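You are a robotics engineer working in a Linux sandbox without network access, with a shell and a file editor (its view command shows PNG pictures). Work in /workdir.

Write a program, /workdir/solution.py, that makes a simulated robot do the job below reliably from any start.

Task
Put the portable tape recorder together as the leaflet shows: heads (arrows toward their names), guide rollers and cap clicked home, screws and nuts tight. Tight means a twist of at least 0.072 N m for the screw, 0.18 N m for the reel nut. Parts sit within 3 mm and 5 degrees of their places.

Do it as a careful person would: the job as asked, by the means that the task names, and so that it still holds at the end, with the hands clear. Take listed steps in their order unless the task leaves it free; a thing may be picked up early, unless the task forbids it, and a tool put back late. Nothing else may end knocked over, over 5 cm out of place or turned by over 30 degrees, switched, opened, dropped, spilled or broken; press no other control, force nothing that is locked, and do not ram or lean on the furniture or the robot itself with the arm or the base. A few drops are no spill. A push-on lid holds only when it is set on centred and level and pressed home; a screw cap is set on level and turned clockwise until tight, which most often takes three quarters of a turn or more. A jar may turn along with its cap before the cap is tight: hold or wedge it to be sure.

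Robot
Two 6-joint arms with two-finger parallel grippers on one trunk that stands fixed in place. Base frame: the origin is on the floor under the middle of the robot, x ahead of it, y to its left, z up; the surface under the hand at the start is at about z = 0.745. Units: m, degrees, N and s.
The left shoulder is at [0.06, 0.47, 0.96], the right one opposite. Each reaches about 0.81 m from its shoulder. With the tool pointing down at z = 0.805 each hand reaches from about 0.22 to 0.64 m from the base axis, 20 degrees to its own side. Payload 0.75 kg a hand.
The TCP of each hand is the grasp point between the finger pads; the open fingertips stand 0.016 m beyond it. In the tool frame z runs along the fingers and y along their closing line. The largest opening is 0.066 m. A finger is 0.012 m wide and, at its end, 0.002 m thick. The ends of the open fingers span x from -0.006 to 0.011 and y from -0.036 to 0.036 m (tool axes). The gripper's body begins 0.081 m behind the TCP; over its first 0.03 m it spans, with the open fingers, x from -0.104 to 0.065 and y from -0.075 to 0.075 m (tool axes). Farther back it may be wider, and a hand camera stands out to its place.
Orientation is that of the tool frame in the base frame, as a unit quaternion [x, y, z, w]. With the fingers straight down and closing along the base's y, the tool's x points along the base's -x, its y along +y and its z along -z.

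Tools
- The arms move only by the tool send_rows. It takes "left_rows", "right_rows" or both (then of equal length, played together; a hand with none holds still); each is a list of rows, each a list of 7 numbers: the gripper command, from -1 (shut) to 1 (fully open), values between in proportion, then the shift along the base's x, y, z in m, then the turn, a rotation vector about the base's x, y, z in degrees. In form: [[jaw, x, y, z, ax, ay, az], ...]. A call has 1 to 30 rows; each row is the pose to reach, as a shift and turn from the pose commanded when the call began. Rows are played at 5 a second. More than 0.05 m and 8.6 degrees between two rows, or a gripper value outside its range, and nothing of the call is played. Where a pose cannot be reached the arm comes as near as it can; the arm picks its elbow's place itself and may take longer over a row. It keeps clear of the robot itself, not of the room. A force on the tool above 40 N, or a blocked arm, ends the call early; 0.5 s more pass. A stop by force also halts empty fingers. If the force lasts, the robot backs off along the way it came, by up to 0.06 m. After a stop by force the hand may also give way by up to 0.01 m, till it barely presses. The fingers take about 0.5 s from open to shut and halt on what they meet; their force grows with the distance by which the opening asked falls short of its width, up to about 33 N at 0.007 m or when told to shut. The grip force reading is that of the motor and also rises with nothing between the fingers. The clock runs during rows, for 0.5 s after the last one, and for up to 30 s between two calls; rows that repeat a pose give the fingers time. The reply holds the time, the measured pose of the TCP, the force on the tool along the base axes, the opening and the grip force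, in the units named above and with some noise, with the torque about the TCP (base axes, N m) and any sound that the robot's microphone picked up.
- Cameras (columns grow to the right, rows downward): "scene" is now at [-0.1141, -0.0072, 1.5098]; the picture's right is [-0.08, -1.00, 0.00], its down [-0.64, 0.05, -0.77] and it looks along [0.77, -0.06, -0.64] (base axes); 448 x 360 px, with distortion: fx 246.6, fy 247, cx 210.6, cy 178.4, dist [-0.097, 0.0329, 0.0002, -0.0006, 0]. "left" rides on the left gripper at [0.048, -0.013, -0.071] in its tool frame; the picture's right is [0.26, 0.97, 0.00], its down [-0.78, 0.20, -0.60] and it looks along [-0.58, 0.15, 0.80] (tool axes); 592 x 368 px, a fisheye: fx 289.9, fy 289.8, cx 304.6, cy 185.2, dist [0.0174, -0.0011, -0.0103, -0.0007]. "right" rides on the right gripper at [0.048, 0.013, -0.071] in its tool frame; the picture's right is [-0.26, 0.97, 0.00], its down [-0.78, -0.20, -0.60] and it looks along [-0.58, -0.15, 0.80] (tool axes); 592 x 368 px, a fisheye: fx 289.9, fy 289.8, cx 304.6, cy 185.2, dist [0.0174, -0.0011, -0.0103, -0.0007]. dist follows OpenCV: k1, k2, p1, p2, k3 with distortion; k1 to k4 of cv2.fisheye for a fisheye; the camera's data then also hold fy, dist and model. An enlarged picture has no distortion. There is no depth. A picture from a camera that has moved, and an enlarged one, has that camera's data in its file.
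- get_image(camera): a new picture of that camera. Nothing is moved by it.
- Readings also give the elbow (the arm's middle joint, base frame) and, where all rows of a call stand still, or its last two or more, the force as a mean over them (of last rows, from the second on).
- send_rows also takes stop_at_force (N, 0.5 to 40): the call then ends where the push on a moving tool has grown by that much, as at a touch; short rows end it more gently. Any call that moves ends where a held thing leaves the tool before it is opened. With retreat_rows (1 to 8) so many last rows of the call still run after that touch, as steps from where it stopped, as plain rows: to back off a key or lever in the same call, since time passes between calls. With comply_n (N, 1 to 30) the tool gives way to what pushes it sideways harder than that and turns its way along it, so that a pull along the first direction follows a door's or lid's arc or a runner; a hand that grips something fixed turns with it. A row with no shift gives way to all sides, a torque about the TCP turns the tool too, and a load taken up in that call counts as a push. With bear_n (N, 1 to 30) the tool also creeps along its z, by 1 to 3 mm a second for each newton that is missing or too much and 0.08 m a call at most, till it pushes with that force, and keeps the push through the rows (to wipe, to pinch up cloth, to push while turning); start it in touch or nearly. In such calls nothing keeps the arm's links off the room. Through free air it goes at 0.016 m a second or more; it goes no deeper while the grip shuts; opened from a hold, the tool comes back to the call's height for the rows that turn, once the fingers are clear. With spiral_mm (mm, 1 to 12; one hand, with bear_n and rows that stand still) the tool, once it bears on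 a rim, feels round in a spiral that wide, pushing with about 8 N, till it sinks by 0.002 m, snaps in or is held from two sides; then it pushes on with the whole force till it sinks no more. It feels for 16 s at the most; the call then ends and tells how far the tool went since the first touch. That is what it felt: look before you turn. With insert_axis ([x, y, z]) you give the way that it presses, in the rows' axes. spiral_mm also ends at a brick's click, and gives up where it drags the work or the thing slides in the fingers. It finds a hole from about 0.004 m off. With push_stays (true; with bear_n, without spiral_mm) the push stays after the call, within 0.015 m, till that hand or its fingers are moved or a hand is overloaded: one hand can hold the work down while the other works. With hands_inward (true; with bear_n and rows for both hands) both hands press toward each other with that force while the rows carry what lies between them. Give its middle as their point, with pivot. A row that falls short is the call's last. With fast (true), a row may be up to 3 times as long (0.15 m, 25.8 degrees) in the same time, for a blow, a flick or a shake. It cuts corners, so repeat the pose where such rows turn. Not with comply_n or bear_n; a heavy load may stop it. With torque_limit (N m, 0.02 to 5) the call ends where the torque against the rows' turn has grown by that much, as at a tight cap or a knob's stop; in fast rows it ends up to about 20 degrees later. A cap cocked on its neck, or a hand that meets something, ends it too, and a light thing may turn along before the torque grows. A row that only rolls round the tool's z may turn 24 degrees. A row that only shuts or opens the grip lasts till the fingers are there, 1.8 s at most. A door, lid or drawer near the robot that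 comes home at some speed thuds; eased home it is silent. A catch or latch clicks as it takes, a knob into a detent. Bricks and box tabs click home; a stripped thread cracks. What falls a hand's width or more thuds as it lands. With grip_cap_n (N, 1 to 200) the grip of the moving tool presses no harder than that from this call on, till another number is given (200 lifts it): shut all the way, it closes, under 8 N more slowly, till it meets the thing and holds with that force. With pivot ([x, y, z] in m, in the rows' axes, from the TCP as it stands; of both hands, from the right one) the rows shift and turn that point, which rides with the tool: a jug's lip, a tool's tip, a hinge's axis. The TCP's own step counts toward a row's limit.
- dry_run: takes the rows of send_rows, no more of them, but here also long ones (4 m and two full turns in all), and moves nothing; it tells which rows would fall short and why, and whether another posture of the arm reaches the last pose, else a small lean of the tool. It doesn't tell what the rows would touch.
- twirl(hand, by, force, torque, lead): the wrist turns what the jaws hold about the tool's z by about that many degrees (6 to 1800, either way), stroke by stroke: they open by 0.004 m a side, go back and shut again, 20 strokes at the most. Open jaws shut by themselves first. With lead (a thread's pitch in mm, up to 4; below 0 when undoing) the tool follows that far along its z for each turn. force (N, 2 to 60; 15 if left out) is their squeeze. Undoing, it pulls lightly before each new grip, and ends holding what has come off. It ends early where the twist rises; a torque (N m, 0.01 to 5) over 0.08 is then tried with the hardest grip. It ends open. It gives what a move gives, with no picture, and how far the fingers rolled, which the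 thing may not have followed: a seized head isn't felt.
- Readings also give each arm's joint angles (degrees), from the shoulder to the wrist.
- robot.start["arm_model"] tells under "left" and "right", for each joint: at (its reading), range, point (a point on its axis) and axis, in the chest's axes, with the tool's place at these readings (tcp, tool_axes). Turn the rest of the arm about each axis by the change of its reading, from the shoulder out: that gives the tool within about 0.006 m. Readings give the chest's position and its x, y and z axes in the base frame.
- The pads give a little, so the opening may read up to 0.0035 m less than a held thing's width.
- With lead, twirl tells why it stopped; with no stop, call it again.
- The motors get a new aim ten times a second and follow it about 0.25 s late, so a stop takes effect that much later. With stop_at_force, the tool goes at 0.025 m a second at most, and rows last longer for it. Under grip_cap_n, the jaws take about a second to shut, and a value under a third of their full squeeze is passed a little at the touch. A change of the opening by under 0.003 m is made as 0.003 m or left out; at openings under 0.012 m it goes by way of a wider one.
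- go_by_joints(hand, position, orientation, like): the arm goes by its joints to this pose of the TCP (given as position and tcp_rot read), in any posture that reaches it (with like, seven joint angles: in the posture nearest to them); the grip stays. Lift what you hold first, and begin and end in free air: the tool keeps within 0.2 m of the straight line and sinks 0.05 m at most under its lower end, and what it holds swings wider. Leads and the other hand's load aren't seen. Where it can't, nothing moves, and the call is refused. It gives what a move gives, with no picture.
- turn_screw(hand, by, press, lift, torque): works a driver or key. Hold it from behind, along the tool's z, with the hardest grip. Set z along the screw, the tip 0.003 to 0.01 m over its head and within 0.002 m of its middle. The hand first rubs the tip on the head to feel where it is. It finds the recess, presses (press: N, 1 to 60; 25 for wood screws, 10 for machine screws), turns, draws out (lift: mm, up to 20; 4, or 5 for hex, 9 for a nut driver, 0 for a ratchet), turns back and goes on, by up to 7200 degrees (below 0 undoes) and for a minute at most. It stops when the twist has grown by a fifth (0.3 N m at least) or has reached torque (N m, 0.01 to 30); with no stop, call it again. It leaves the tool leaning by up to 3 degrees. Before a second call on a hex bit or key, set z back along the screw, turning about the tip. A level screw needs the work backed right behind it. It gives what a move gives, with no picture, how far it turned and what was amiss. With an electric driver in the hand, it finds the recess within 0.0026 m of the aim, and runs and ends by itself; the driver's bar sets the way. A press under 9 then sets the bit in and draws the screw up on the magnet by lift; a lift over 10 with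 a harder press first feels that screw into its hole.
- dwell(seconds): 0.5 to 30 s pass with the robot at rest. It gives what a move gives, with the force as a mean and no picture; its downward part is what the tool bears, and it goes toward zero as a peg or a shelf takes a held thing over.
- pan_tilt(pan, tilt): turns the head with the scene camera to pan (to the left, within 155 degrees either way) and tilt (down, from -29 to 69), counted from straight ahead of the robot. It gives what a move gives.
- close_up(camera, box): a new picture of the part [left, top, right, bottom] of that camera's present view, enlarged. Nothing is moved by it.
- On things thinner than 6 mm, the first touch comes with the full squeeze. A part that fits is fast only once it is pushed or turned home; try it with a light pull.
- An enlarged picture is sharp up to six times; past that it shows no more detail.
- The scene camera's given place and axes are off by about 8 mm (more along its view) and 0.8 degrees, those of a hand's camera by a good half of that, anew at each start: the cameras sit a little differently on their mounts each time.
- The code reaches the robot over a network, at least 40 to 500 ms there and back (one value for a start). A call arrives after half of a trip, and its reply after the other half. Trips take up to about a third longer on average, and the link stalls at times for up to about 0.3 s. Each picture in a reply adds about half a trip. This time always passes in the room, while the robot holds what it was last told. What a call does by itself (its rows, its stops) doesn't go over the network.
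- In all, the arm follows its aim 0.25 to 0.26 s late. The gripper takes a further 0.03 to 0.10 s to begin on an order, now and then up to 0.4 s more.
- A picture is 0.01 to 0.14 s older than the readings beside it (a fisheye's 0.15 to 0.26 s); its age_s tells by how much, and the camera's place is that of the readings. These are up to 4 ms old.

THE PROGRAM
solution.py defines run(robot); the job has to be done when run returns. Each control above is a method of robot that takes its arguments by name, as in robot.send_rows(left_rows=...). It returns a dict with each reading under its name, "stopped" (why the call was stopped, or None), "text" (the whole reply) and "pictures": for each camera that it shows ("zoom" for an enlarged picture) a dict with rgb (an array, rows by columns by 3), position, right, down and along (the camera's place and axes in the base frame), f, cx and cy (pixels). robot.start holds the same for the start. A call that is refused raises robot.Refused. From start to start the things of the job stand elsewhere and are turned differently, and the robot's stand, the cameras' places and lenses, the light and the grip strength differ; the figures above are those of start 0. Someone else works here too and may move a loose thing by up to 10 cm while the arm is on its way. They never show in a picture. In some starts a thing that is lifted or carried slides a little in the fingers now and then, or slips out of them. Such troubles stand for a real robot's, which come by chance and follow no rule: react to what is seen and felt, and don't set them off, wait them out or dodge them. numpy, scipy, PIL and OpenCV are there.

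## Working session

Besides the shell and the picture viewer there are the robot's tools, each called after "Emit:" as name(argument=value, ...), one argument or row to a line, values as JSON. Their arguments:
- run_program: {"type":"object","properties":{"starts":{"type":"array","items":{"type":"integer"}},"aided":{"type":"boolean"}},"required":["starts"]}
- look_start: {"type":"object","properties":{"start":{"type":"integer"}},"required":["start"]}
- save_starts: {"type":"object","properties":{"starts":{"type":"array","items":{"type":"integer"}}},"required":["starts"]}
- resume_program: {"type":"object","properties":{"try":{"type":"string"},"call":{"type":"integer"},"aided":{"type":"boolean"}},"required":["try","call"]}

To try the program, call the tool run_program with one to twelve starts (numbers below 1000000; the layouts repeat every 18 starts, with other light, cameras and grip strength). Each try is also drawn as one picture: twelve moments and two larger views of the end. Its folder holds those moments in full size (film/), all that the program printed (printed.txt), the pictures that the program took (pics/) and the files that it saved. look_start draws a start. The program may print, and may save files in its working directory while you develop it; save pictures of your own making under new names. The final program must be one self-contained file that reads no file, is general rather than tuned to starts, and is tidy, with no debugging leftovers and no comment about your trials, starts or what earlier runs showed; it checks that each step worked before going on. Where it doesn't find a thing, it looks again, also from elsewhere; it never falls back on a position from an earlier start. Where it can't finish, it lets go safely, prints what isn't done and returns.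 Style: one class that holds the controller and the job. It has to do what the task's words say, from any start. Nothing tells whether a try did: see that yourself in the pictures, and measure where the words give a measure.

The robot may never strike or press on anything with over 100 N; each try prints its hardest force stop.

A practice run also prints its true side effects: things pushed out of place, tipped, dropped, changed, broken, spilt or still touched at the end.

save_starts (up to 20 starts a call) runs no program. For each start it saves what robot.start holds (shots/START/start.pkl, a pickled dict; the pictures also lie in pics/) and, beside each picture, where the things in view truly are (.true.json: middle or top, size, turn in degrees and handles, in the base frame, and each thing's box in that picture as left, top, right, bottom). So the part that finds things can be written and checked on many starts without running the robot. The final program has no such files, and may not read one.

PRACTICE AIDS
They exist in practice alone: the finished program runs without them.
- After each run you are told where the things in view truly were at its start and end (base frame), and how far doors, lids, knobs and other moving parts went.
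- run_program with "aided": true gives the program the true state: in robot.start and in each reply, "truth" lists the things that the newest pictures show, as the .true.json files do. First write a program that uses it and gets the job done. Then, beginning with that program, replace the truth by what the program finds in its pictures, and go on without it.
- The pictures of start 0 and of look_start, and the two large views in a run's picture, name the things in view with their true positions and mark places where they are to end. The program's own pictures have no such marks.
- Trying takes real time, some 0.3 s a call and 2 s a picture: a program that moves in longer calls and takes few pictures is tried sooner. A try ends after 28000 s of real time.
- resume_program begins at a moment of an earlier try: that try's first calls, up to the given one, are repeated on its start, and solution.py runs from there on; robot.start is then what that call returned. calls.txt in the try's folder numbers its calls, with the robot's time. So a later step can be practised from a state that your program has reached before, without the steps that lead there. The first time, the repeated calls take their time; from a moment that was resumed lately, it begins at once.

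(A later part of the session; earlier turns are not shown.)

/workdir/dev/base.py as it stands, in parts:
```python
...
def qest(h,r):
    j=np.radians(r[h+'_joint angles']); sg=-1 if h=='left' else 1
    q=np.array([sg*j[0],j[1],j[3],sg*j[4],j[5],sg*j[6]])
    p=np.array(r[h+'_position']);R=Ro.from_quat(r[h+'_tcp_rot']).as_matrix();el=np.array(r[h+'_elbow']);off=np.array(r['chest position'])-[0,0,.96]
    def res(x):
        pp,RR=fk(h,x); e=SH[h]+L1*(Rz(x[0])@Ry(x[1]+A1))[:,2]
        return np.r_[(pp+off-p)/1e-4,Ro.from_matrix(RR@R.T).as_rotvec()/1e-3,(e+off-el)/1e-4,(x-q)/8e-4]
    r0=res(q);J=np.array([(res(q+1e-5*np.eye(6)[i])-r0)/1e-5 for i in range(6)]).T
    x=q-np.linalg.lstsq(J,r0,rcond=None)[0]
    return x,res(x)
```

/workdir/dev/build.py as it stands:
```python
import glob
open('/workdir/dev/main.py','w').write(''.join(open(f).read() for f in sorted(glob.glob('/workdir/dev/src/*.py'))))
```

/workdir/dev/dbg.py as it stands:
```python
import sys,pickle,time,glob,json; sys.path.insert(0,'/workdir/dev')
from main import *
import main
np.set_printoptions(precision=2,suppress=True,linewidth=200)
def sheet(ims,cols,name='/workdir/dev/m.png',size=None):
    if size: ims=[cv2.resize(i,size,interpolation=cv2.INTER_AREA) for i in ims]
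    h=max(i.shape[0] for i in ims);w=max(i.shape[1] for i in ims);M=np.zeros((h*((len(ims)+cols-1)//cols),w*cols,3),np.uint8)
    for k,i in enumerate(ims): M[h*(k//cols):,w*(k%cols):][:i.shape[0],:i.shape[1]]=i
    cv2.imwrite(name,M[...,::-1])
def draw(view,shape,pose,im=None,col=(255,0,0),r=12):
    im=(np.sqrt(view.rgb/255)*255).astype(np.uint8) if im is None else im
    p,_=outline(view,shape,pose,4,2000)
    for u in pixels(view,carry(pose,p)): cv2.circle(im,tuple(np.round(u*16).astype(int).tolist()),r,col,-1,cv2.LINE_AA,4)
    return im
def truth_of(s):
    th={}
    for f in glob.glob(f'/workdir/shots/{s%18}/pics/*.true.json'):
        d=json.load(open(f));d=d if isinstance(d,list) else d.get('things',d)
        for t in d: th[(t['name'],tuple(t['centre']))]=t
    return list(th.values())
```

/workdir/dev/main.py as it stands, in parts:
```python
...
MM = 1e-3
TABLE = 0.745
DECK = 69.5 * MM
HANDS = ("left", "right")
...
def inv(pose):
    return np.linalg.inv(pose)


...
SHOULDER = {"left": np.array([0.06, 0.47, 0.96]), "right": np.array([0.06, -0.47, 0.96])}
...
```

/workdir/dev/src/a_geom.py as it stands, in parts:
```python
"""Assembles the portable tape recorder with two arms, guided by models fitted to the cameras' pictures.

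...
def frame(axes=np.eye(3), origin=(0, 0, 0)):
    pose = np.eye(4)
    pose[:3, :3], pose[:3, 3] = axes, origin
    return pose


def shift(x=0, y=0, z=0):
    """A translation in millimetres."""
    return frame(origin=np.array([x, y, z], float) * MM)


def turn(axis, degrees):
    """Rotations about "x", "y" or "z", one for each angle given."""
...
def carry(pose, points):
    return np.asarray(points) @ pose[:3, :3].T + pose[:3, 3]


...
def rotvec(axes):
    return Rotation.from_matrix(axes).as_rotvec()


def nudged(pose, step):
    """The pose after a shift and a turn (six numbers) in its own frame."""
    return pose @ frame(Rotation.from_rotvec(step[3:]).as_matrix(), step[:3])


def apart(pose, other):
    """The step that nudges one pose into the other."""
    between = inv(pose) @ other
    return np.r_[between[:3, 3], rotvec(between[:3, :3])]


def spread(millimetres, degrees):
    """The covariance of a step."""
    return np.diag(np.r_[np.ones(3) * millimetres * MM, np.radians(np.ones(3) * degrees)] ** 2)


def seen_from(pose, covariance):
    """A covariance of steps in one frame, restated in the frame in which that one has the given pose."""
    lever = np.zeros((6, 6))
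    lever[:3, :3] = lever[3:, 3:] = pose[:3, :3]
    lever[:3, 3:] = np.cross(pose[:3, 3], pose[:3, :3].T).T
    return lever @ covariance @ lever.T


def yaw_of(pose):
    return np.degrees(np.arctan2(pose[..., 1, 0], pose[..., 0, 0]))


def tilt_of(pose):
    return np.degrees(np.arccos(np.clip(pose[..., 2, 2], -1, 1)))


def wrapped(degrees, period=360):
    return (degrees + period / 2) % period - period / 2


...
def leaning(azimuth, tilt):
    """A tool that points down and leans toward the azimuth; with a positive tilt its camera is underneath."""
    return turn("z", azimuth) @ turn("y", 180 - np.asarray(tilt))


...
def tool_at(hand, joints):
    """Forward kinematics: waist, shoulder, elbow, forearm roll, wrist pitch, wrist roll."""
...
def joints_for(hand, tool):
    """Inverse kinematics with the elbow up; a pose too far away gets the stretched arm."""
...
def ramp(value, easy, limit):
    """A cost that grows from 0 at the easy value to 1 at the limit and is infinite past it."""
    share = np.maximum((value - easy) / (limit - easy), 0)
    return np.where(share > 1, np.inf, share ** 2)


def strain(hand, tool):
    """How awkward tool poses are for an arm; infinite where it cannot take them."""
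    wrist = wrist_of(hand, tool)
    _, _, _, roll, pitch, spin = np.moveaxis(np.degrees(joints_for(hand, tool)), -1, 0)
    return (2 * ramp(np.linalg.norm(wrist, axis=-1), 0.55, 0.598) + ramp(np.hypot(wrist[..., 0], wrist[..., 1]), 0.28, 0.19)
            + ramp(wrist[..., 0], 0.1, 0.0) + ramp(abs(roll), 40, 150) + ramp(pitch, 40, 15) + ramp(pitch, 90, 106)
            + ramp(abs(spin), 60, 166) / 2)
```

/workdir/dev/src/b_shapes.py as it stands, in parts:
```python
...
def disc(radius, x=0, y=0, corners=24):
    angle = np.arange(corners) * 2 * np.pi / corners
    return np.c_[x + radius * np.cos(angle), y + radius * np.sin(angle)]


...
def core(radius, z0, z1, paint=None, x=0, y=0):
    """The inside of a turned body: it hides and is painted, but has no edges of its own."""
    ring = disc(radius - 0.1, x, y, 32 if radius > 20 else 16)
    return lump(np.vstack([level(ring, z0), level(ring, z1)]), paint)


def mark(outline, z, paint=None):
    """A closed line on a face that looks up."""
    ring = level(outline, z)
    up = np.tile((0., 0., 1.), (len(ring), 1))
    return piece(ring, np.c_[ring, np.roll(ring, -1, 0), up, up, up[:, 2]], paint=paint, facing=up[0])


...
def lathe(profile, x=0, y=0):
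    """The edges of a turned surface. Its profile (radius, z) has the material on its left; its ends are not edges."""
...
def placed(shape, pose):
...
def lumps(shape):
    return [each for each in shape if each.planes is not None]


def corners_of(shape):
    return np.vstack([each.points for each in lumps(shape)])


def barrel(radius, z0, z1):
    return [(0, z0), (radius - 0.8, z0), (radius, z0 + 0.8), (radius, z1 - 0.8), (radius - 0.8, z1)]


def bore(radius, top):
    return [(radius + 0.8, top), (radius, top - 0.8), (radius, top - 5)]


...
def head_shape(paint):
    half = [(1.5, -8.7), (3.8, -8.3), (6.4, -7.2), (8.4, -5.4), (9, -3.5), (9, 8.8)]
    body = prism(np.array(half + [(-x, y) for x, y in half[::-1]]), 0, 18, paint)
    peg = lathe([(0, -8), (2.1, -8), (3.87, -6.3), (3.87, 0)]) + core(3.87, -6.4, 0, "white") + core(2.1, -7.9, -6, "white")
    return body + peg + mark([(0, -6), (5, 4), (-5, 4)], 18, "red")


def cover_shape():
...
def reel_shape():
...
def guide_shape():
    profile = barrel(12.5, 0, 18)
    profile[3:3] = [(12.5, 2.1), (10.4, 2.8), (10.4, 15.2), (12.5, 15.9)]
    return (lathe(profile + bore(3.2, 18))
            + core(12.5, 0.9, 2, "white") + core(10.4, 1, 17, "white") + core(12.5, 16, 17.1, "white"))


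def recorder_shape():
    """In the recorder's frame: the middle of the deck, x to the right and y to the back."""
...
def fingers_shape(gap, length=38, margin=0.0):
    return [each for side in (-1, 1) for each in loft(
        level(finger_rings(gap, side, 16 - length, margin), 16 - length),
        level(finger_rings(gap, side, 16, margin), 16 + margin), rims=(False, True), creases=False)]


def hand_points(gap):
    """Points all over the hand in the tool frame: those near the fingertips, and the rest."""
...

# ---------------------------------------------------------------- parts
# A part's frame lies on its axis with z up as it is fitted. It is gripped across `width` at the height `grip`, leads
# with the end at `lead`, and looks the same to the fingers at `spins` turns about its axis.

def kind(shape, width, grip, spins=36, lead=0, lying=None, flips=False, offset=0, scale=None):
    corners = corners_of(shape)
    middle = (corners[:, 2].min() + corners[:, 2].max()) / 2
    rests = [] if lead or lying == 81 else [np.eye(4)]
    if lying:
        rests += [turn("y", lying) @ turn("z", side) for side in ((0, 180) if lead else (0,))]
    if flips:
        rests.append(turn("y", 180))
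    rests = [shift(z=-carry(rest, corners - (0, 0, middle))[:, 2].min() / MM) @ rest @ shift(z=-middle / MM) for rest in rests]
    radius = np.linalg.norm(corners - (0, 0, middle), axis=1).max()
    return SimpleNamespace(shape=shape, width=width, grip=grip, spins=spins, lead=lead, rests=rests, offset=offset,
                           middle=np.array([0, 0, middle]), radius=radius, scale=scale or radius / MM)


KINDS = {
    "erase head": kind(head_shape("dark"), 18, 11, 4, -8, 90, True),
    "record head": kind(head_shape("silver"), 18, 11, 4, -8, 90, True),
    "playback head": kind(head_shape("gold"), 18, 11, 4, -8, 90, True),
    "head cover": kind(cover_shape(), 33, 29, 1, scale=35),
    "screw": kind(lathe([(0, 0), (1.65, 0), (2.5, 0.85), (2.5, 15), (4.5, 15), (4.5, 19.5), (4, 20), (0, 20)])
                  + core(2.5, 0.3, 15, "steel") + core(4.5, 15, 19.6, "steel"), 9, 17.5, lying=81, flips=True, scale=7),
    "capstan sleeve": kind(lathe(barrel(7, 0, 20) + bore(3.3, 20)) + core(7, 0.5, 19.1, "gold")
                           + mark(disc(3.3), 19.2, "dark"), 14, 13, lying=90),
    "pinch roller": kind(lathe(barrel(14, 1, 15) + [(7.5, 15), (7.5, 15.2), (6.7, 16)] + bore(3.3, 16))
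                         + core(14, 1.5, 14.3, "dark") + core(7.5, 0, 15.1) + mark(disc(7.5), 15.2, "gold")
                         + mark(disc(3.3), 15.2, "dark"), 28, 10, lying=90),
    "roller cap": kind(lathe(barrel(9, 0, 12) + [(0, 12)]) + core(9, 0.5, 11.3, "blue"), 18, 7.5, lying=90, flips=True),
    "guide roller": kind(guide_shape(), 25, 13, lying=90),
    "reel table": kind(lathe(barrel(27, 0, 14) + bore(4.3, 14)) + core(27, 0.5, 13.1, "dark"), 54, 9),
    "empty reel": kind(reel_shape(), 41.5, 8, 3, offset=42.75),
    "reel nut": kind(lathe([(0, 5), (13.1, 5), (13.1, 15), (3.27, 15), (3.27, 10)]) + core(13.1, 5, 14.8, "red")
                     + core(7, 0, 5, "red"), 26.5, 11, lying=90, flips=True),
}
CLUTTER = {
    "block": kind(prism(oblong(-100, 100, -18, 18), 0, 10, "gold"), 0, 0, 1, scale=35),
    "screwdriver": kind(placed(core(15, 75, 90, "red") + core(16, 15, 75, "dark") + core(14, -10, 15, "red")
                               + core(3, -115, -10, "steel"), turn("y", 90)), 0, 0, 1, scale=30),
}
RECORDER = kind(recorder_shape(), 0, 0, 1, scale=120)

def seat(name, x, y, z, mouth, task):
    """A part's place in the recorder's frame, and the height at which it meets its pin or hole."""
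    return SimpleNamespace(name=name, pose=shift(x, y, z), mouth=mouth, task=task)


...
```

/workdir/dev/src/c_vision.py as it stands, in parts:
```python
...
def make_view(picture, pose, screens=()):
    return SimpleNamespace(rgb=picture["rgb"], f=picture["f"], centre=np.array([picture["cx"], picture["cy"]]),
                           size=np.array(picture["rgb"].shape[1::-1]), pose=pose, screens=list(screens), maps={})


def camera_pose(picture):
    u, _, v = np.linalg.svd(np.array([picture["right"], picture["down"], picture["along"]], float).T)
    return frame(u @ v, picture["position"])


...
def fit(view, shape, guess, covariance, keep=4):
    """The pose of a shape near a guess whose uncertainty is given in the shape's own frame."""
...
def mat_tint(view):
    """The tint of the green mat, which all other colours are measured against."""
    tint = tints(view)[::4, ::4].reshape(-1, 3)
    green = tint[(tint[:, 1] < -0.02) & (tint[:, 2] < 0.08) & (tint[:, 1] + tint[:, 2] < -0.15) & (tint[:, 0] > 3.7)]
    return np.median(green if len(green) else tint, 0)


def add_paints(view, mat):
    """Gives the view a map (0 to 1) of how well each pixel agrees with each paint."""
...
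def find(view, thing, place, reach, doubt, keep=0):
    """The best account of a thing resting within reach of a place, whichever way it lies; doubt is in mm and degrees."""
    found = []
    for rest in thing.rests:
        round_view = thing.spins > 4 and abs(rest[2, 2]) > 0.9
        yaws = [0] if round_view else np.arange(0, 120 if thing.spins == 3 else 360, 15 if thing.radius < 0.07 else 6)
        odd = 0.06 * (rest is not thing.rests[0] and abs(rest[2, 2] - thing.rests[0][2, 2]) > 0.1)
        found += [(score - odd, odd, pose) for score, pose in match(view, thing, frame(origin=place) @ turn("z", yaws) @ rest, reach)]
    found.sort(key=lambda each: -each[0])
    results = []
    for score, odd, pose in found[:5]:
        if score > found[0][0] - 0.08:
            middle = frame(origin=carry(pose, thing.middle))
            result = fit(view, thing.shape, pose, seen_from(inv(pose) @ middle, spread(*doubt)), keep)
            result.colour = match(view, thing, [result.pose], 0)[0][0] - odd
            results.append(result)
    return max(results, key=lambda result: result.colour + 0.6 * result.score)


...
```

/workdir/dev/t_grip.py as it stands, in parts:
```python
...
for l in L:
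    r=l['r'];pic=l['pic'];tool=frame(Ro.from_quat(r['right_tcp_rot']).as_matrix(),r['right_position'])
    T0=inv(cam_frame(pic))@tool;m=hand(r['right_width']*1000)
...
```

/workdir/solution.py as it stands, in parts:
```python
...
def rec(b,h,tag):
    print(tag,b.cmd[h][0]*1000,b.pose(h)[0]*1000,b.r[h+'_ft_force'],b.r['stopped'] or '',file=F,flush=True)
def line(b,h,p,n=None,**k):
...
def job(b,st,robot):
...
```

```bash
cd /workdir; python3 - <<'E'
import re
p='dev/src/b_shapes.py';s=open(p).read()
a=s.index('# ---------------------------------------------------------------- parts');b=s.index('CLUTTER = {')
s=s[:a]+'''# ---------------------------------------------------------------- parts
# A part's frame lies on its axis, with z up as it is fitted. The fingers take it across `width` at the height `grip`
# and may reach `room` past that. It leads with its end at `lead`, and is the same after a turn by `period`.

def kind(shape, width=0, grip=0, room=6, period=10, lead=0, rests=(0,), sides=(0,), offset=0, scale=None):
    corners = corners_of(shape)
    middle = np.array([0, 0, (corners[:, 2].min() + corners[:, 2].max()) / 2])
    rests = [turn("y", tilt) @ turn("z", side) @ frame(origin=-middle)
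             for tilt in rests for side in ((0, 180) if tilt == 90 and period == 360 else (0,))]
    rests = [frame(origin=(0, 0, -carry(rest, corners)[:, 2].min())) @ rest for rest in rests]
    radius = np.linalg.norm(corners - middle, axis=1).max()
    holds = np.array([turn("z", side) @ shift(0, offset, grip) @ turn("z", flip) for side in sides for flip in (0, 180)])
    return SimpleNamespace(shape=shape, width=width, grip=grip, room=room, period=period, lead=lead, rests=rests,
                           holds=holds, middle=middle, radius=radius, scale=scale or radius / MM)


HEAD = dict(width=18, grip=10, room=7, period=360, lead=-8, rests=(90, 180), sides=(0, 90))
KINDS = {
    "erase head": kind(head_shape("dark"), **HEAD),
    "record head": kind(head_shape("silver"), **HEAD),
    "playback head": kind(head_shape("gold"), **HEAD),
    "head cover": kind(cover_shape(), 33, 32, 6, 360, scale=35),
    "screw": kind(lathe([(0, 0), (1.65, 0), (2.5, 0.85), (2.5, 15), (4.5, 15), (4.5, 19.5), (4, 20), (0, 20)])
                  + core(2.5, 0.3, 15, "steel") + core(4.5, 15, 19.6, "steel"), 9, 17.5, 3.8, rests=(81, 180), scale=7),
    "capstan sleeve": kind(lathe(barrel(7, 0, 20) + bore(3.3, 20)) + core(7, 0.5, 19.1, "gold")
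                           + mark(disc(3.3), 19.2, "dark"), 14, 14, 6, rests=(0, 90)),
    "pinch roller": kind(lathe(barrel(14, 1, 15) + [(7.5, 15), (7.5, 15.2), (6.7, 16)] + bore(3.3, 16))
                         + core(14, 1.5, 14.3, "dark") + core(7.5, 0, 15.1) + mark(disc(7.5), 15.2, "gold")
                         + mark(disc(3.3), 15.2, "dark"), 28, 10, 7, rests=(0, 90)),
    "roller cap": kind(lathe(barrel(9, 0, 12) + [(0, 12)]) + core(9, 0.5, 11.3, "blue"), 18, 8, 6, rests=(0, 90, 180)),
    "guide roller": kind(guide_shape(), 25, 14, 7, rests=(0, 90)),
    "reel table": kind(lathe(barrel(27, 0, 14) + bore(4.3, 14)) + core(27, 0.5, 13.1, "dark"), 54, 9, 7),
    "empty reel": kind(reel_shape(), 8.5, 9, 7, 120, sides=(-30,), offset=59.25),
    "reel nut": kind(lathe([(0, 5), (13.1, 5), (13.1, 15), (3.27, 15), (3.27, 10)]) + core(13.1, 5, 14.8, "red")
                     + core(7, 0, 5, "red"), 26.5, 10.5, 7, rests=(0, 90, 180)),
}
'''+s[b:]
s=s.replace('"gold"), 0, 0, 1, scale=35)','"gold"), period=180, scale=35)').replace('turn("y", 90)), 0, 0, 1, scale=30)','turn("y", 90)), period=360, scale=30)').replace('kind(recorder_shape(), 0, 0, 1, scale=120)','kind(recorder_shape(), period=360, scale=120)')
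open(p,'w').write(s)
p='dev/src/c_vision.py';s=open(p).read()
s=s.replace('round_view = thing.spins > 4 and','round_view = thing.period < 90 and').replace('np.arange(0, 120 if thing.spins == 3 else 360,','np.arange(0, 360 if thing.period < 90 else thing.period,')
open(p,'w').write(s)
E
cat > dev/src/d_plan.py <<'E'


# ---------------------------------------------------------------- choosing grasps
# A relief is a map of the heights of everything on the table, in cells of a millimetre.

MAP_CORNER, MAP_SIZE = np.array([0.1, -0.75]), (850, 1500)
LEANS = np.arange(-140, 141, 5)
PAD_MIDDLE, PAD_HALF, FINGERTIP = 2.9, 5, 16


def cells(points):
    return ((points[..., :2] - MAP_CORNER) / MM).astype(np.int32).clip(0, np.array(MAP_SIZE) - 1)


def heights_at(relief, points):
    cell = cells(points)
    return relief[cell[..., 0], cell[..., 1]]


def reliefs_of(floor, shape):
    """The relief with its things grown by 1, 4 and 12 mm."""
    relief = floor.copy()
    for body in sorted(lumps(shape), key=lambda body: body.points[:, 2].max()):
        cv2.fillConvexPoly(relief, cv2.convexHull(cells(body.points)[:, ::-1].copy()), float(body.points[:, 2].max()))
    return [cv2.dilate(relief, cv2.getStructuringElement(cv2.MORPH_ELLIPSE, (2 * grown + 1,) * 2)) for grown in (1, 4, 12)]


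def headroom(relief, poses, points):
    """For each pose, how far (mm) the lowest of some points that ride with it stays above a relief."""
    spots = np.float32(points) @ np.float32(poses[:, :3, :3]).transpose(0, 2, 1) + np.float32(poses[:, None, :3, 3])
    return (spots[..., 2] - heights_at(relief, spots)).min(1) / MM


def tools_for(holds, leans, room):
    """Tool poses that take holds with the middle of the pads, or nearer their lower corner where room (mm) is short."""
    tools = holds @ leaning(0, leans)
    sine, cosine = tools[..., 2, 0], np.maximum(-tools[..., 2, 2], 0.3)
    inset = np.minimum(PAD_HALF, 0.5 * room / np.maximum(abs(sine), 1e-3))
    x, z = PAD_MIDDLE - np.sign(sine) * (PAD_HALF - inset), FINGERTIP - (room - inset * abs(sine)) / cosine
    tools[..., :3, 3] -= (x[..., None] * tools[..., :3, 0] + z[..., None] * tools[..., :3, 2]) * MM
    return tools


def tool_costs(hand, tools, reliefs, gap):
    """How bad tool poses are for an arm, with what stands around; infinite where they won't do."""
    flat = tools.reshape(-1, 4, 4)
    costs = ramp(180 - tilt_of(flat), 5, 61) + np.where(abs(flat[:, 2, 1]) < 0.25, 0, np.inf)
    able = np.isfinite(costs)
    costs[able] += strain(hand, flat[able])
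    able = np.isfinite(costs)
    tips, rest = hand_points(gap)
    costs[able] += (np.where(headroom(reliefs[0], flat[able], tips) < -1, np.inf, 0)
                    + 0.7 * (headroom(reliefs[1], flat[able], tips) < -1)
                    + ramp(-headroom(reliefs[1], flat[able], rest), -15, -3)
                    + 0.5 * (headroom(reliefs[2], flat[able], rest) < 3))
    return costs.reshape(tools.shape[:-2])


def copies(part, pose):
    """The poses that are the same as one, for a part that is symmetric about its axis."""
    return pose @ turn("z", np.arange(0, 360, part.period if abs(pose[2, 2]) > 0.9 else 360))


def grasp_costs(part, poses, reliefs):
    """Costs by pose, hand, hold and lean."""
    tools = tools_for((poses[:, None] @ part.holds)[:, :, None], LEANS, part.room)
    return np.stack([tool_costs(hand, tools, reliefs, part.width + 9) for hand in HANDS], 1)


def footprint(part):
    """Points all through a part."""
    points = []
    for body in lumps(part.shape):
        points += [np.linspace(body.points.mean(0), corner, 2 + int(part.radius / 0.008)) for corner in body.points]
    return np.unique((np.vstack(points) / 0.004).round() * 0.004, axis=0)


def parking_poses(part, reliefs, bare):
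    """Ways to put a part down on bare spots of the table."""
    space = cv2.distanceTransform(np.uint8(bare & (reliefs[0] < TABLE + MM)), cv2.DIST_L2, 3)[::10, ::10]
    spots = np.stack(np.indices(space.shape), -1) * 10 * MM + MAP_CORNER
    poses = []
    for anchor in ((0.34, 0), (0.42, 0), (0.38, 0.14), (0.38, -0.14), (0.42, 0.3), (0.42, -0.3)):
        merit = np.minimum(space * MM, part.radius + 0.03) - 0.25 * np.linalg.norm(spots - anchor, axis=-1)
        spot = frame(origin=(*spots[np.unravel_index(merit.argmax(), merit.shape)], TABLE))
        poses += [spot @ turn("z", np.arange(0, 360, 15)) @ rest for rest in part.rests]
    blocked = np.float32(cv2.dilate(np.uint8(~bare), np.ones((13, 13), np.uint8)) | (reliefs[2] > TABLE + MM)) * 2
    return [each[headroom(blocked, each, footprint(part)) > 0] for each in poses]


def first_leg(part, pose, goals, goal_costs, reliefs, bare, barred=()):
    """The first move on the cheapest way from a resting pose to one of the goals, if need be over spots on the table."""
    starts = copies(part, pose)
    start_costs = grasp_costs(part, starts, reliefs)
    for hand, lean in barred:
        start_costs[:, HANDS.index(hand), :, abs(LEANS - lean) < 8] += 3
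    ends, end_costs = goals, goal_costs
    if (start_costs.min(0) + goal_costs.min(0)).min() > 3:
        groups = [each for each in parking_poses(part, reliefs, bare) if len(each)]
        spots = np.concatenate(groups or [np.zeros((0, 4, 4))])
        costs = grasp_costs(part, spots, reliefs)
        leaving = np.concatenate([np.broadcast_to(block.min(0), block.shape) if part.period < 90 and abs(each[0, 2, 2]) > 0.9
                                  else block for each, block in zip(groups, np.split(costs, np.cumsum([len(g) for g in groups])))]
                                 or [costs])
        ends = np.concatenate([goals, spots])
        for _ in range(3):
            onward = (leaving + end_costs.min(0)).min((1, 2, 3)) + 2.5
            end_costs = np.concatenate([goal_costs, costs + onward[:, None, None, None]])
    totals = start_costs.min(0) + end_costs.min(0)
    hand, hold, lean = np.unravel_index(totals.argmin(), totals.shape)
    start, end = (each[:, hand, hold, lean].argmin() for each in (start_costs, end_costs))
    return SimpleNamespace(cost=totals.min(), hand=HANDS[hand], hold=part.holds[hold], lean=LEANS[lean],
                           start=starts[start], end=ends[end], last=end < len(goals))
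E
cat > dev/src/e_robot.py <<'E'


# ---------------------------------------------------------------- the robot

PLAY = np.radians([0.11, 0.29, 0.18, 0.09, 0.13, 0.13])
SAG = np.radians([0, -0.4, -0.2, 0, -0.3, 0])
STIFFNESS = np.array([90., 265, 227, 30, 37, 10])
LEAN_BACK = {"left": frame(origin=(0.2, 0.68, 1)) @ leaning(55, 0), "right": frame(origin=(0.2, -0.68, 1)) @ leaning(-55, 0)}
OFFSETS, MOUNT = {"left": slice(0, 6), "right": slice(12, 18)}, {"left": slice(6, 12), "right": slice(18, 24)}
FLEX, PLACE = slice(24, 30), slice(30, 36)
FLEX_SPREAD = spread(0.7, 0.3)


class Mishap(Exception):
    """A step did not work out; the job looks again and tries anew."""


def line(start, end, millimetres, degrees=7.5):
    """Evenly spaced poses from one pose (left out) to another."""
    step = apart(start, end)
    count = int(max(np.linalg.norm(step[:3]) / MM / millimetres, np.degrees(np.linalg.norm(step[3:])) / degrees)) + 1
    return [nudged(start, step * (i + 1) / count) for i in range(count)]


def jacobian(hand, joints):
    """The tool's shift and turn, in the base's axes, for a turn of each joint."""
    tool, moved = tool_at(hand, joints), tool_at(hand, joints + 1e-5 * np.eye(6))
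    return np.c_[moved[:, :3, 3] - tool[:3, 3], rotvec(moved[:, :3, :3] @ tool[:3, :3].T)].T / 1e-5


class Assembler:
    """The controller and the job."""

    def __init__(self, robot):
        self.robot, self.reply = robot, robot.start
        self.arms = {hand: SimpleNamespace(aim=self.joints(hand), sag=SAG.copy(), lead=np.zeros(6), jaw=1.0, parked=False,
                                           mount=inv(self.read_pose(hand)) @ camera_pose(robot.start["pictures"][hand]))
                     for hand in HANDS}
        self.errors, self.doubt = np.zeros(36), np.zeros((36, 36))
        for hand in HANDS:
            self.doubt[OFFSETS[hand], OFFSETS[hand]] = np.diag(np.radians([0.5, 0.5, 0.5, 1.5, 1.5, 3.5]) ** 2)
            self.doubt[MOUNT[hand], MOUNT[hand]] = spread((3.5, 3.5, 6), 0.6)
        self.surveyed, self.looked_from = None, np.eye(4)
        self.things, self.held = [], None
        self.floor, self.bare = np.full(MAP_SIZE, TABLE, np.float32), np.ones(MAP_SIZE, bool)

    # ---- where the hands and the recorder are

    def read_pose(self, hand):
        return frame(Rotation.from_quat(self.reply[hand + "_tcp_rot"]).as_matrix(), self.reply[hand + "_position"])

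    def joints(self, hand):
        """The motors' angles, made finer than their readings with the help of the tool's pose."""
        mirror = -1 if hand == "left" else 1
        angles = np.radians(self.reply[hand + "_joint angles"])[[0, 1, 3, 4, 5, 6]] * (mirror, 1, 1, mirror, 1, mirror)
        tool, pose = tool_at(hand, angles), self.read_pose(hand)
        miss = np.r_[pose[:3, 3] - tool[:3, 3], rotvec(pose[:3, :3] @ tool[:3, :3].T)]
        weights = np.array([5, 5, 5, 0.8, 0.8, 0.8])
        gain = jacobian(hand, angles) * weights[:, None]
        return angles + np.linalg.solve(gain.T @ gain + np.eye(6), gain.T @ (miss * weights))

    def gap(self, hand):
        return self.reply[hand + "_width"] / MM

    def tool(self, hand, errors=None, joints=None):
        """Where the tool truly is, as far as the pictures have told."""
        errors = self.errors if errors is None else errors
        joints = self.joints(hand) if joints is None else joints
        return nudged(tool_at(hand, joints + errors[OFFSETS[hand]]), errors[FLEX])

    def mount(self, hand, errors=None):
        return nudged(self.arms[hand].mount, (self.errors if errors is None else errors)[MOUNT[hand]])

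    def recorder(self, errors=None):
        return nudged(self.surveyed, (self.errors if errors is None else errors)[PLACE])

    def scenery(self, *without):
        """The shapes of the recorder and of the things that lie about or are fitted, in the world."""
        return placed(lumps(RECORDER.shape), self.recorder()) + [
            body for thing in self.things if not any(thing is other for other in without)
            for body in placed(lumps(thing.kind.shape), self.pose_of(thing))]

    def pose_of(self, thing):
        return self.recorder() @ thing.pose if thing.seat else thing.pose

    def reliefs(self, *without):
        return reliefs_of(self.floor, self.scenery(*without))

    # ---- moving

    def send(self, hand, aims, gaps=None, **options):
        """Plays joint aims as rows; tells why the robot stopped early, if it did."""
        arm = self.arms[hand]
        jaws = [arm.jaw] * len(aims) if gaps is None else np.clip(np.array(gaps) / 33 - 1, -1, 1)
        for first in range(0, len(aims), 30):
            base, poses = tool_at(hand, arm.aim), tool_at(hand, np.array(aims[first:first + 30]))
            turns = np.degrees(rotvec(poses[:, :3, :3] @ base[:3, :3].T))
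            rows = np.c_[jaws[first:first + 30], poses[:, :3, 3] - base[:3, 3], turns]
            self.reply = self.robot.send_rows(**{hand + "_rows": rows.tolist()}, **options)
            arm.aim, arm.jaw, arm.parked = aims[first:first + 30][-1], rows[-1, 0], False
            if self.reply["stopped"]:
                arm.aim = self.joints(hand)
                return self.reply["stopped"]
        return None

    def follow(self, hand, tools, gaps=None, pushes=None, **options):
        """Takes the tool through true poses, allowing for the joints' sag and friction, and pushing down (N) if asked."""
        arm, before, aims = self.arms[hand], self.joints(hand), []
        wanted = joints_for(hand, np.array(tools) @ inv(nudged(np.eye(4), self.errors[FLEX]))) - self.errors[OFFSETS[hand]]
        for i, joints in enumerate(wanted):
            moves = abs(joints - before) > np.radians(0.02)
            arm.lead, before = np.where(moves, np.sign(joints - before), arm.lead), np.where(moves, joints, before)
            aims.append(joints + arm.sag + PLAY * arm.lead)
            if pushes is not None:
                aims[-1] -= jacobian(hand, joints)[2] * pushes[i] / STIFFNESS
        poses, steps = tool_at(hand, np.array([arm.aim] + aims)), []
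        for i in range(len(aims)):
            count = len(line(poses[i], poses[i + 1], 48, 8.4))
            steps += [(i, (k + 1) / count) for k in range(count)]
        ends = [arm.aim] + aims
        return self.send(hand, [ends[i] + share * (ends[i + 1] - ends[i]) for i, share in steps],
                         None if gaps is None else [np.broadcast_to(gaps, len(aims))[i] for i, _ in steps], **options)

    def glide(self, hand, tools, gaps=None):
        """Follows poses through free air, and learns from where the joints come to rest how much they sag."""
        stopped = self.follow(hand, tools, gaps)
        if stopped:
            raise Mishap(stopped)
        arm = self.arms[hand]
        arm.sag = np.clip(arm.aim - self.joints(hand) - PLAY * arm.lead, -0.05, 0.05)

    def settle(self, hand, goal, within, pace=12, gap=None):
        """Brings the fingertips to a pose, to within so many millimetres if friction allows."""
        for _ in range(5):
            self.glide(hand, line(self.tool(hand), goal, pace), gap)
            if np.linalg.norm(carry(self.tool(hand), (0, 0, 0.015)) - carry(goal, (0, 0, 0.015))) < within * MM:
                return

    def travel(self, hand, goal, gap=None):
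        """Up, across and down to a pose, clear of everything on the way."""
        self.park(HANDS[hand == "left"])
        here = self.tool(hand)
        first, last = joints_for(hand, here), joints_for(hand, goal)
        count = int(max(np.linalg.norm(goal[:3, 3] - here[:3, 3]) / 0.04, np.degrees(np.linalg.norm(last - first)) / 9)) + 2
        shares = np.linspace(0, 1, count + 1)
        shares = 0.5 * shares + 0.25 * (1 - np.cos(np.pi * shares))
        path = tool_at(hand, first + shares[:, None] * (last - first))
        path[:, :3, 3] = here[:3, 3] + shares[:, None] * (goal[:3, 3] - here[:3, 3])
        points = np.vstack(hand_points(50) + ((carry(self.held.pose, footprint(self.held.kind)),) if self.held else ()))
        fine = np.array([pose for a, b in zip(path, path[1:]) for pose in line(a, b, 10)])
        rise = (22 - headroom(self.reliefs(self.held)[2], fine, points)) * MM
        height = np.where(rise > 0, fine[:, 2, 3] + rise, 0).max()
        path[:, 2, 3] = np.maximum(path[:, 2, 3], height)
        self.glide(hand, line(here, path[0], 25) + list(path[1:]) + line(path[-1], goal, 20), gap)

    def park(self, hand):
        """Takes an arm out of the other's way and out of the head camera's view."""
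        arm, goal = self.arms[hand], LEAN_BACK[hand]
        if not arm.parked:
            here = self.tool(hand)
            if here[2, 3] < 0.95:
                self.follow(hand, line(here, frame(origin=(0, 0, 0.96 - here[2, 3])) @ here, 35))
            self.reply = self.robot.go_by_joints(hand=hand, position=goal[:3, 3].tolist(),
                                                 orientation=Rotation.from_matrix(goal[:3, :3]).as_quat().tolist())
            arm.aim, arm.sag, arm.parked = joints_for(hand, goal), SAG.copy(), True

    def grip(self, hand, gap, **options):
        return self.send(hand, [self.arms[hand].aim], [gap], **options)

    # ---- looking with a hand's camera

    def look(self, hand, box=(140, 0, 470, 330)):
        """A view from a resting hand. What the arm's flex was elsewhere is forgotten as it moves on."""
        self.send(hand, [self.arms[hand].aim])
        picture = self.robot.close_up(camera=hand, box=list(box))["pictures"]["zoom"]
        step, self.looked_from = apart(self.looked_from, self.tool(hand)), self.tool(hand)
        kept = np.exp(-np.linalg.norm(step[:3]) / 0.12 - np.linalg.norm(step[3:]) / 0.7)
        self.errors[FLEX] *= kept
        self.doubt[FLEX] *= kept
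        self.doubt[:, FLEX] *= kept
        self.doubt[FLEX, FLEX] += (1 - kept ** 2) * FLEX_SPREAD
        view = make_view(picture, np.eye(4))
        view.hand = hand
        return self.restated(view)

    def restated(self, view, *without):
        """The view with the camera's pose as now believed, and with all that can hide things from it but those given."""
        tool = self.tool(view.hand)
        view.pose = tool @ self.mount(view.hand)
        view.screens = placed(fingers_shape(self.gap(view.hand), 75, 1), tool)
        for thing in self.things:
            if not any(thing is other for other in without):
                if thing is self.held:
                    view.screens += placed(lumps(thing.kind.shape), tool @ thing.pose)
                elif thing.seat:
                    view.screens += placed(lumps(thing.kind.shape), self.pose_of(thing))
        return view

    def observe(self, view, shape, predict, least):
        """Corrects the errors' estimate by where a shape, predicted from them in the camera's frame, shows in a view."""
        guess = predict(self.errors)
        gain = np.array([apart(guess, predict(self.errors + step)) for step in 1e-5 * np.eye(36)]).T / 1e-5
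        covariance = gain @ self.doubt @ gain.T + spread(0.15, 0.08)
        for keep in (0, 8):
            found = fit(view, shape, view.pose @ guess, covariance, keep)
            if found.score > least + 0.15:
                break
        if found.score < least:
            return False
        spreads = self.doubt @ gain.T
        self.errors = self.errors + spreads @ np.linalg.solve(covariance, apart(view.pose @ guess, found.pose))
        self.doubt = self.doubt - spreads @ np.linalg.solve(np.eye(6) + found.information @ covariance, found.information) @ spreads.T
        self.restated(view)
        return True

    def sight_recorder(self, view):
        hand, joints = view.hand, self.joints(view.hand)
        return self.observe(self.restated(view), RECORDER.shape, lambda errors: inv(
            self.tool(hand, errors, joints) @ self.mount(hand, errors)) @ self.recorder(errors), 0.4)

    def sight_fingers(self, view):
        """The black fingers show best in a picture whose bright parts are flattened."""
        dark = make_view(dict(rgb=np.minimum(view.rgb, np.uint8(np.percentile(view.rgb, 60) * 0.6)), f=view.f,
                              cx=view.centre[0], cy=view.centre[1]), view.pose)
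        return self.observe(dark, fingers_shape(self.gap(view.hand)), lambda errors: inv(self.mount(view.hand, errors)), 0.45)

    def calibrate(self, hand):
        """Learns the camera's mount from the fingers, and the joints' offsets from the recorder seen in several postures."""
        reliefs, deck = self.reliefs(), self.recorder()
        middle = deck[:3, 3] + (-0.04, 0.05 if hand == "left" else -0.05, 0)
        outward = np.degrees(np.arctan2(*(middle - SHOULDER[hand])[1::-1]))
        for side, lean in ((0, -30), (35, 25), (-35, -40)):
            options = np.array([frame(origin=middle) @ leaning(outward + side + 180 * (lean < 0) + veer, np.sign(lean) * tilt)
                                @ turn("y", -20) @ shift(z=-back) @ turn("y", 20)
                                for veer in (0, -15, 15) for tilt in abs(lean) + np.array([0, 10, 20]) for back in (110, 150, 190)])
            self.travel(hand, options[(tool_costs(hand, options, reliefs, 66).clip(max=99)
                                       + 0.02 * np.arange(len(options))).argmin()], 66)
            view = self.look(hand, (120, 0, 488, 368))
            self.sight_fingers(view)
            self.sight_recorder(view)

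    # ---- taking and placing

    def sight_resting(self, view, thing, reach):
        """Finds a loose thing in a hand's view, near where it was last seen."""
        part, before = thing.kind, thing.pose
        self.restated(view, thing)
        middle = carry(before, part.middle)
        if reach:
            add_paints(view, mat_tint(view))
            found = find(view, part, np.r_[middle[:2], thing.level], reach, ((2, 2, 1.5), (1, 1, 6)), 0)
        else:
            found = fit(view, part.shape, before, seen_from(inv(before) @ frame(origin=middle), spread((1, 1, 0.8), (1, 1, 2))), 0)
        if found.score < 0.4:
            raise Mishap(f"the {thing.name} is not where it was")
        alike = copies(part, found.pose)
        thing.pose = alike[np.einsum("kij,ij->k", alike[:, :3, :3], before[:3, :3]).argmax()]
        return np.degrees(np.linalg.norm(apart(before, thing.pose)[3:])) < 25

    def take(self, thing, leg):
        """Grips a resting thing as planned, after two looks from ever nearer; False if it lies otherwise than thought."""
        hand, part = leg.hand, thing.kind
        thing.pose = leg.start

        def grasp(back=0, up=0):
            return shift(z=up) @ tools_for(thing.pose @ leg.hold, leg.lean, part.room) @ shift(z=-back)

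        wide = min(part.width + 9, 66)
        self.travel(hand, grasp(40, 20), min(part.width + 30, 66))
        if not self.sight_resting(self.look(hand), thing, 0.02):
            return False
        self.settle(hand, grasp(10, 12), 1.5, gap=wide)
        self.sight_resting(self.look(hand, (185, 40, 425, 280)), thing, 0)
        self.settle(hand, grasp(4, 8), 0.6)
        self.settle(hand, grasp(), 0.6, 4)
        self.grip(hand, 0)
        thing.pose, self.held = inv(self.tool(hand)) @ thing.pose, thing
        thing.pose[1, 3] -= (thing.pose @ leg.hold)[1, 3]
        self.check_grip(hand)
        self.glide(hand, line(self.tool(hand), shift(z=15) @ self.tool(hand), 6))
        return True

    def check_grip(self, hand):
        if abs(self.gap(hand) - self.held.kind.width + 2) > 4.5:
            raise Mishap(f"the {self.held.name} is not between the fingers")

    def sight_held(self, view, loose):
        """Measures how the held thing sits between the fingers."""
        thing, tool = self.held, self.tool(view.hand)
        self.check_grip(view.hand)
        self.restated(view, thing)
        doubt = spread((1.5, 0.4, 1.5), (2, 4, 2)) if loose else spread((0.6, 0.3, 0.6), (1, 1.5, 1))
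        found = fit(view, thing.kind.shape, tool @ thing.pose, seen_from(inv(thing.pose) @ shift(z=12), doubt), 3)
        if found.score > 0.3:
            thing.pose = inv(tool) @ found.pose

    def offer(self, hand, seat, goal):
        """Holds the part in line with its seat (its pose there in the recorder's frame), just clear of the pin or hole."""
        thing = self.held
        clear = seat.mouth - seat.pose[2, 3] / MM - thing.kind.lead

        def tool(height):
            return shift(z=height) @ self.recorder() @ goal @ inv(thing.pose)

        self.travel(hand, tool(clear + 20))
        for loose, height, within in ((True, 6, 1), (False, 2.5, 0.35)):
            view = self.look(hand)
            self.sight_held(view, loose)
            self.sight_recorder(view)
            self.settle(hand, tool(clear + height), within, 6)
        return tool, clear

    def height_above(self, hand, goal):
        """How far (mm) the held part is above its pose in the recorder's frame."""
        return (self.tool(hand) @ self.held.pose)[2, 3] / MM - (self.recorder() @ goal)[2, 3] / MM

    def release(self, hand, up=25):
        """Opens a little, then draws the hand straight up."""
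        thing, tool = self.held, self.tool(hand)
        self.grip(hand, min(thing.kind.width + 9, 66))
        thing.pose, self.held = tool @ thing.pose, None
        self.glide(hand, line(self.tool(hand), shift(z=up) @ tool, 8))

    def put_down(self, hand, pose):
        thing = self.held
        self.travel(hand, shift(z=20) @ pose @ inv(thing.pose))
        self.sight_held(self.look(hand), True)
        goal = pose @ inv(thing.pose)
        self.settle(hand, shift(z=6) @ goal, 2)
        self.follow(hand, line(self.tool(hand), shift(z=-1.5) @ goal, 3))
        self.release(hand)
        thing.pose, thing.level = pose, TABLE

    def seat_costs(self, part, seat, reliefs):
        """The poses in which a part may go onto its seat, in the recorder's frame, and their costs by grasp."""
        yaws = np.arange(0, 360, 10 if seat.name != "head cover" else 360)
        goals = seat.pose @ turn("z", yaws)
        costs = grasp_costs(part, self.recorder() @ shift(z=6 * (seat.task == "screw")) @ goals, reliefs)
        if seat.task == "screw":
            costs = np.max([np.roll(costs, back, 0) for back in range(6)], 0)
        elif part.period == 360:
            costs += abs(wrapped(yaws))[:, None, None, None] / 120
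        return goals, costs

    def fetch(self, seat):
        """Takes a part for a seat in a grasp that suits it, handing it over or turning it on the table if need be."""
        for _ in range(8):
            options = []
            for thing in self.things:
                if thing.name == seat.name and not thing.seat:
                    reliefs = self.reliefs(thing)
                    goals, costs = self.seat_costs(thing.kind, seat, reliefs)
                    options.append((first_leg(thing.kind, thing.pose, self.recorder() @ goals, costs, reliefs, self.bare), thing))
            leg, thing = min(options, key=lambda option: option[0].cost)
            if not np.isfinite(leg.cost):
                raise Mishap(f"there is no way to bring the {seat.name} to its place")
            if self.take(thing, leg):
                if leg.last:
                    return leg.hand, inv(self.recorder()) @ leg.end
                self.put_down(leg.hand, leg.end)
        raise Mishap(f"the {seat.name} could not be brought into a fit grasp")
E
python3 dev/build.py
cat > dev/harness.py <<'E'
"""dev only: logging wrappers round the program"""
import os,traceback
from dbg import *
START=int(os.getcwd().split('start')[-1]) if 'start' in os.getcwd() else -1
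F=open('log.txt','w') if START>=0 else sys.stdout
CALLS=[];N=[0];A=[None];PICS=[]
def say(*a):
    t=A[0].reply.get('time_s',0) if A[0] else 0
    print('%6.0f'%t,*[round(float(x),2) if isinstance(x,(float,np.floating)) else x for x in a],file=F,flush=True)
def mmdeg(s): return (np.array(s)*[1e3,1e3,1e3,57.3,57.3,57.3]).round(1)
def save(im,tag):
    N[0]+=1;n=f'v{N[0]:03d}_{tag}.jpg'.replace(' ','_');cv2.imwrite(n,im[...,::-1],[1,88]);return n
def wrap(name,before=None,after=None,cls=None):
    cls=cls or main.Assembler;f=getattr(cls,name)
    def g(*a,**k):
        c=before(*a,**k) if before else None
        r=f(*a,**k)
        if after: after(c,r,*a,**k)
        return r
    setattr(cls,name,g)
FITS=[];VIEW=[None]
def flush():
    v=VIEW[0]
    if v is not None:
        n=save(v.im,v.hand);VIEW[0]=None
def _look(c,v,s,*a,**k):
    flush();v.im=(np.sqrt(v.rgb/255)*255).astype(np.uint8);VIEW[0]=v;say('look',v.hand,'-> v%03d'%(N[0]+1))
    pickle.dump(dict(rgb=v.rgb,f=v.f,cx=v.centre[0],cy=v.centre[1],pose=v.pose,tool=s.tool(v.hand),gap=s.gap(v.hand),rec=s.recorder(),things=[(t.name,t.pose,bool(t.seat),t is s.held) for t in s.things]),open('v%03d.pkl'%(N[0]+1),'wb'))
_fit=main.fit
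def fit_(view,shape,guess,cov,keep=4):
    t=time.process_time();r=_fit(view,shape,guess,cov,keep);FITS.append((r,mmdeg(apart(guess,r.pose)),time.process_time()-t));return r
main.fit=fit_
def _obs(c,r,s,view,shape,predict,least):
    f,d,t=FITS[-1];say('  rec' if shape is RECORDER.shape else '  fingers',r,f.score,f.points,d,'%.1fs'%t)
    draw(view,shape,view.pose@predict(s.errors),VIEW[0].im,(255,0,0) if r else (255,0,255),9)
def _rest0(s,view,thing,reach): return thing.pose.copy()
def _rest(c,r,s,view,thing,reach):
    f=max(FITS[-5 if reach else -1:],key=lambda f:-np.linalg.norm(f[0].pose[:3,3]-thing.pose[:3,3]))[0]
    say('  rest',thing.name,r,f.score,'moved',(carry(thing.pose,thing.kind.middle)-carry(c,thing.kind.middle))*1e3,'at',carry(thing.pose,thing.kind.middle)*1e3,'tilt',tilt_of(thing.pose));draw(view,thing.kind.shape,thing.pose,view.im,(0,255,0),9)
def _held0(s,view,*a): return s.held.pose.copy()
def _held(c,r,s,view,*a):
    f=FITS[-1][0];h=s.held;g=(0,0,h.kind.grip*MM)
    say('  held',f.score,'grip at',carry(h.pose,g)*1e3,'slid',(carry(h.pose,g)-carry(c,g))*1e3,np.degrees(rotvec(h.pose[:3,:3]@c[:3,:3].T)).round(1),'gap',s.gap(view.hand));draw(view,h.kind.shape,s.tool(view.hand)@h.pose,view.im,(0,255,0),9)
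def _send0(s,hand,*a,**k): return s.arms[hand].aim.copy(),s.joints(hand)
def _send(c,r,s,hand,aims,gaps=None,**k):
    CALLS.append(dict(hand=hand,aim0=c[0],q0=c[1],aims=np.array(aims),q=s.joints(hand),lead=s.arms[hand].lead.copy(),F=s.reply[hand+'_ft_force'],M=s.reply[hand+'_moment'],t=s.reply['time_s'],w=s.gap(hand),stopped=r,caller=traceback.extract_stack()[-4].name))
    extra=[l for l in s.reply['text'].split('\n') if 'sound' in l.lower() or 'heard' in l.lower() or 'note' in l.lower()]
    if r or extra: say('  !!',r,extra)
def _settle0(s,*a,**k): return len(CALLS)
def _settle(c,r,s,hand,goal,within,*a,**k): say('  settle',len(CALLS)-c,'calls, miss',(carry(s.tool(hand),(0,0,.015))-carry(goal,(0,0,.015)))*1e3,'of',within)
def _take0(s,thing,leg): say('TAKE',thing.name,leg.hand,'lean',leg.lean,'cost',leg.cost,'last',leg.last,'end',leg.end[:3,3],round(yaw_of(leg.end)),round(tilt_of(leg.end)))
def _grip(c,r,s,hand,gap,**k): say('  grip',gap,'->',s.gap(hand),s.reply[hand+'_gripper_force'])
def install():
    wrap('look',None,_look);wrap('observe',None,_obs);wrap('sight_resting',_rest0,_rest);wrap('sight_held',_held0,_held);wrap('send',_send0,_send);wrap('settle',_settle0,_settle);wrap('take',_take0);wrap('grip',None,_grip)
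def from_truth(s):
    T=truth_of(START);t=[t for t in T if 'tape' in t['name']][0]
    s.surveyed=frame(origin=[*t['centre'][:2],TABLE+DECK])@turn('z',t['yaw'])@shift(0,5.5);s.doubt[PLACE,PLACE]=spread((4,4,1),(.1,.1,1))
    return T
def guarded(job):
    def run(robot):
        install();s=A[0]=main.Assembler(robot)
        try: job(s)
        except Exception: say(traceback.format_exc())
        flush();pickle.dump(CALLS,open('calls.pkl','wb'));say('end',np.degrees(s.errors[0:6]),mmdeg(s.errors[6:12]),np.degrees(s.errors[12:18]),mmdeg(s.errors[18:24]),mmdeg(s.errors[30:]),'cpu',time.process_time())
    return run
E
python3 - <<'E'
import sys;sys.path.insert(0,'/workdir/dev')
from dbg import *
for t in truth_of(5): print(t['name'],t['centre'],t['yaw'],t['tilt'])
E
```

```text
portable tape recorder [0.515, 0.05, 0.798] -90.0 0
head cover [0.36, -0.007, 0.762] -89.0 0
reel table [0.393, 0.313, 0.752] 175.0 0
empty reel [0.682, 0.363, 0.75] -66.0 0
reel table [0.356, -0.251, 0.752] 171.0 0
empty reel [0.549, -0.207, 0.75] 145.0 0
capstan sleeve [0.342, -0.138, 0.755] 36.0 0
pinch roller [0.43, -0.186, 0.753] 171.0 0
erase head [0.328, 0.106, 0.754] -154.0 90
record head [0.515, 0.281, 0.754] 165.0 90
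playback head [0.427, 0.46, 0.754] -93.0 90
screw [0.351, -0.105, 0.748] -116.0 81
screw [0.298, 0.059, 0.748] -85.0 81
guide roller [0.493, 0.45, 0.754] 150.0 0
guide roller [0.263, -0.291, 0.754] -76.0 0
roller cap [0.245, -0.04, 0.751] 43.0 0
```

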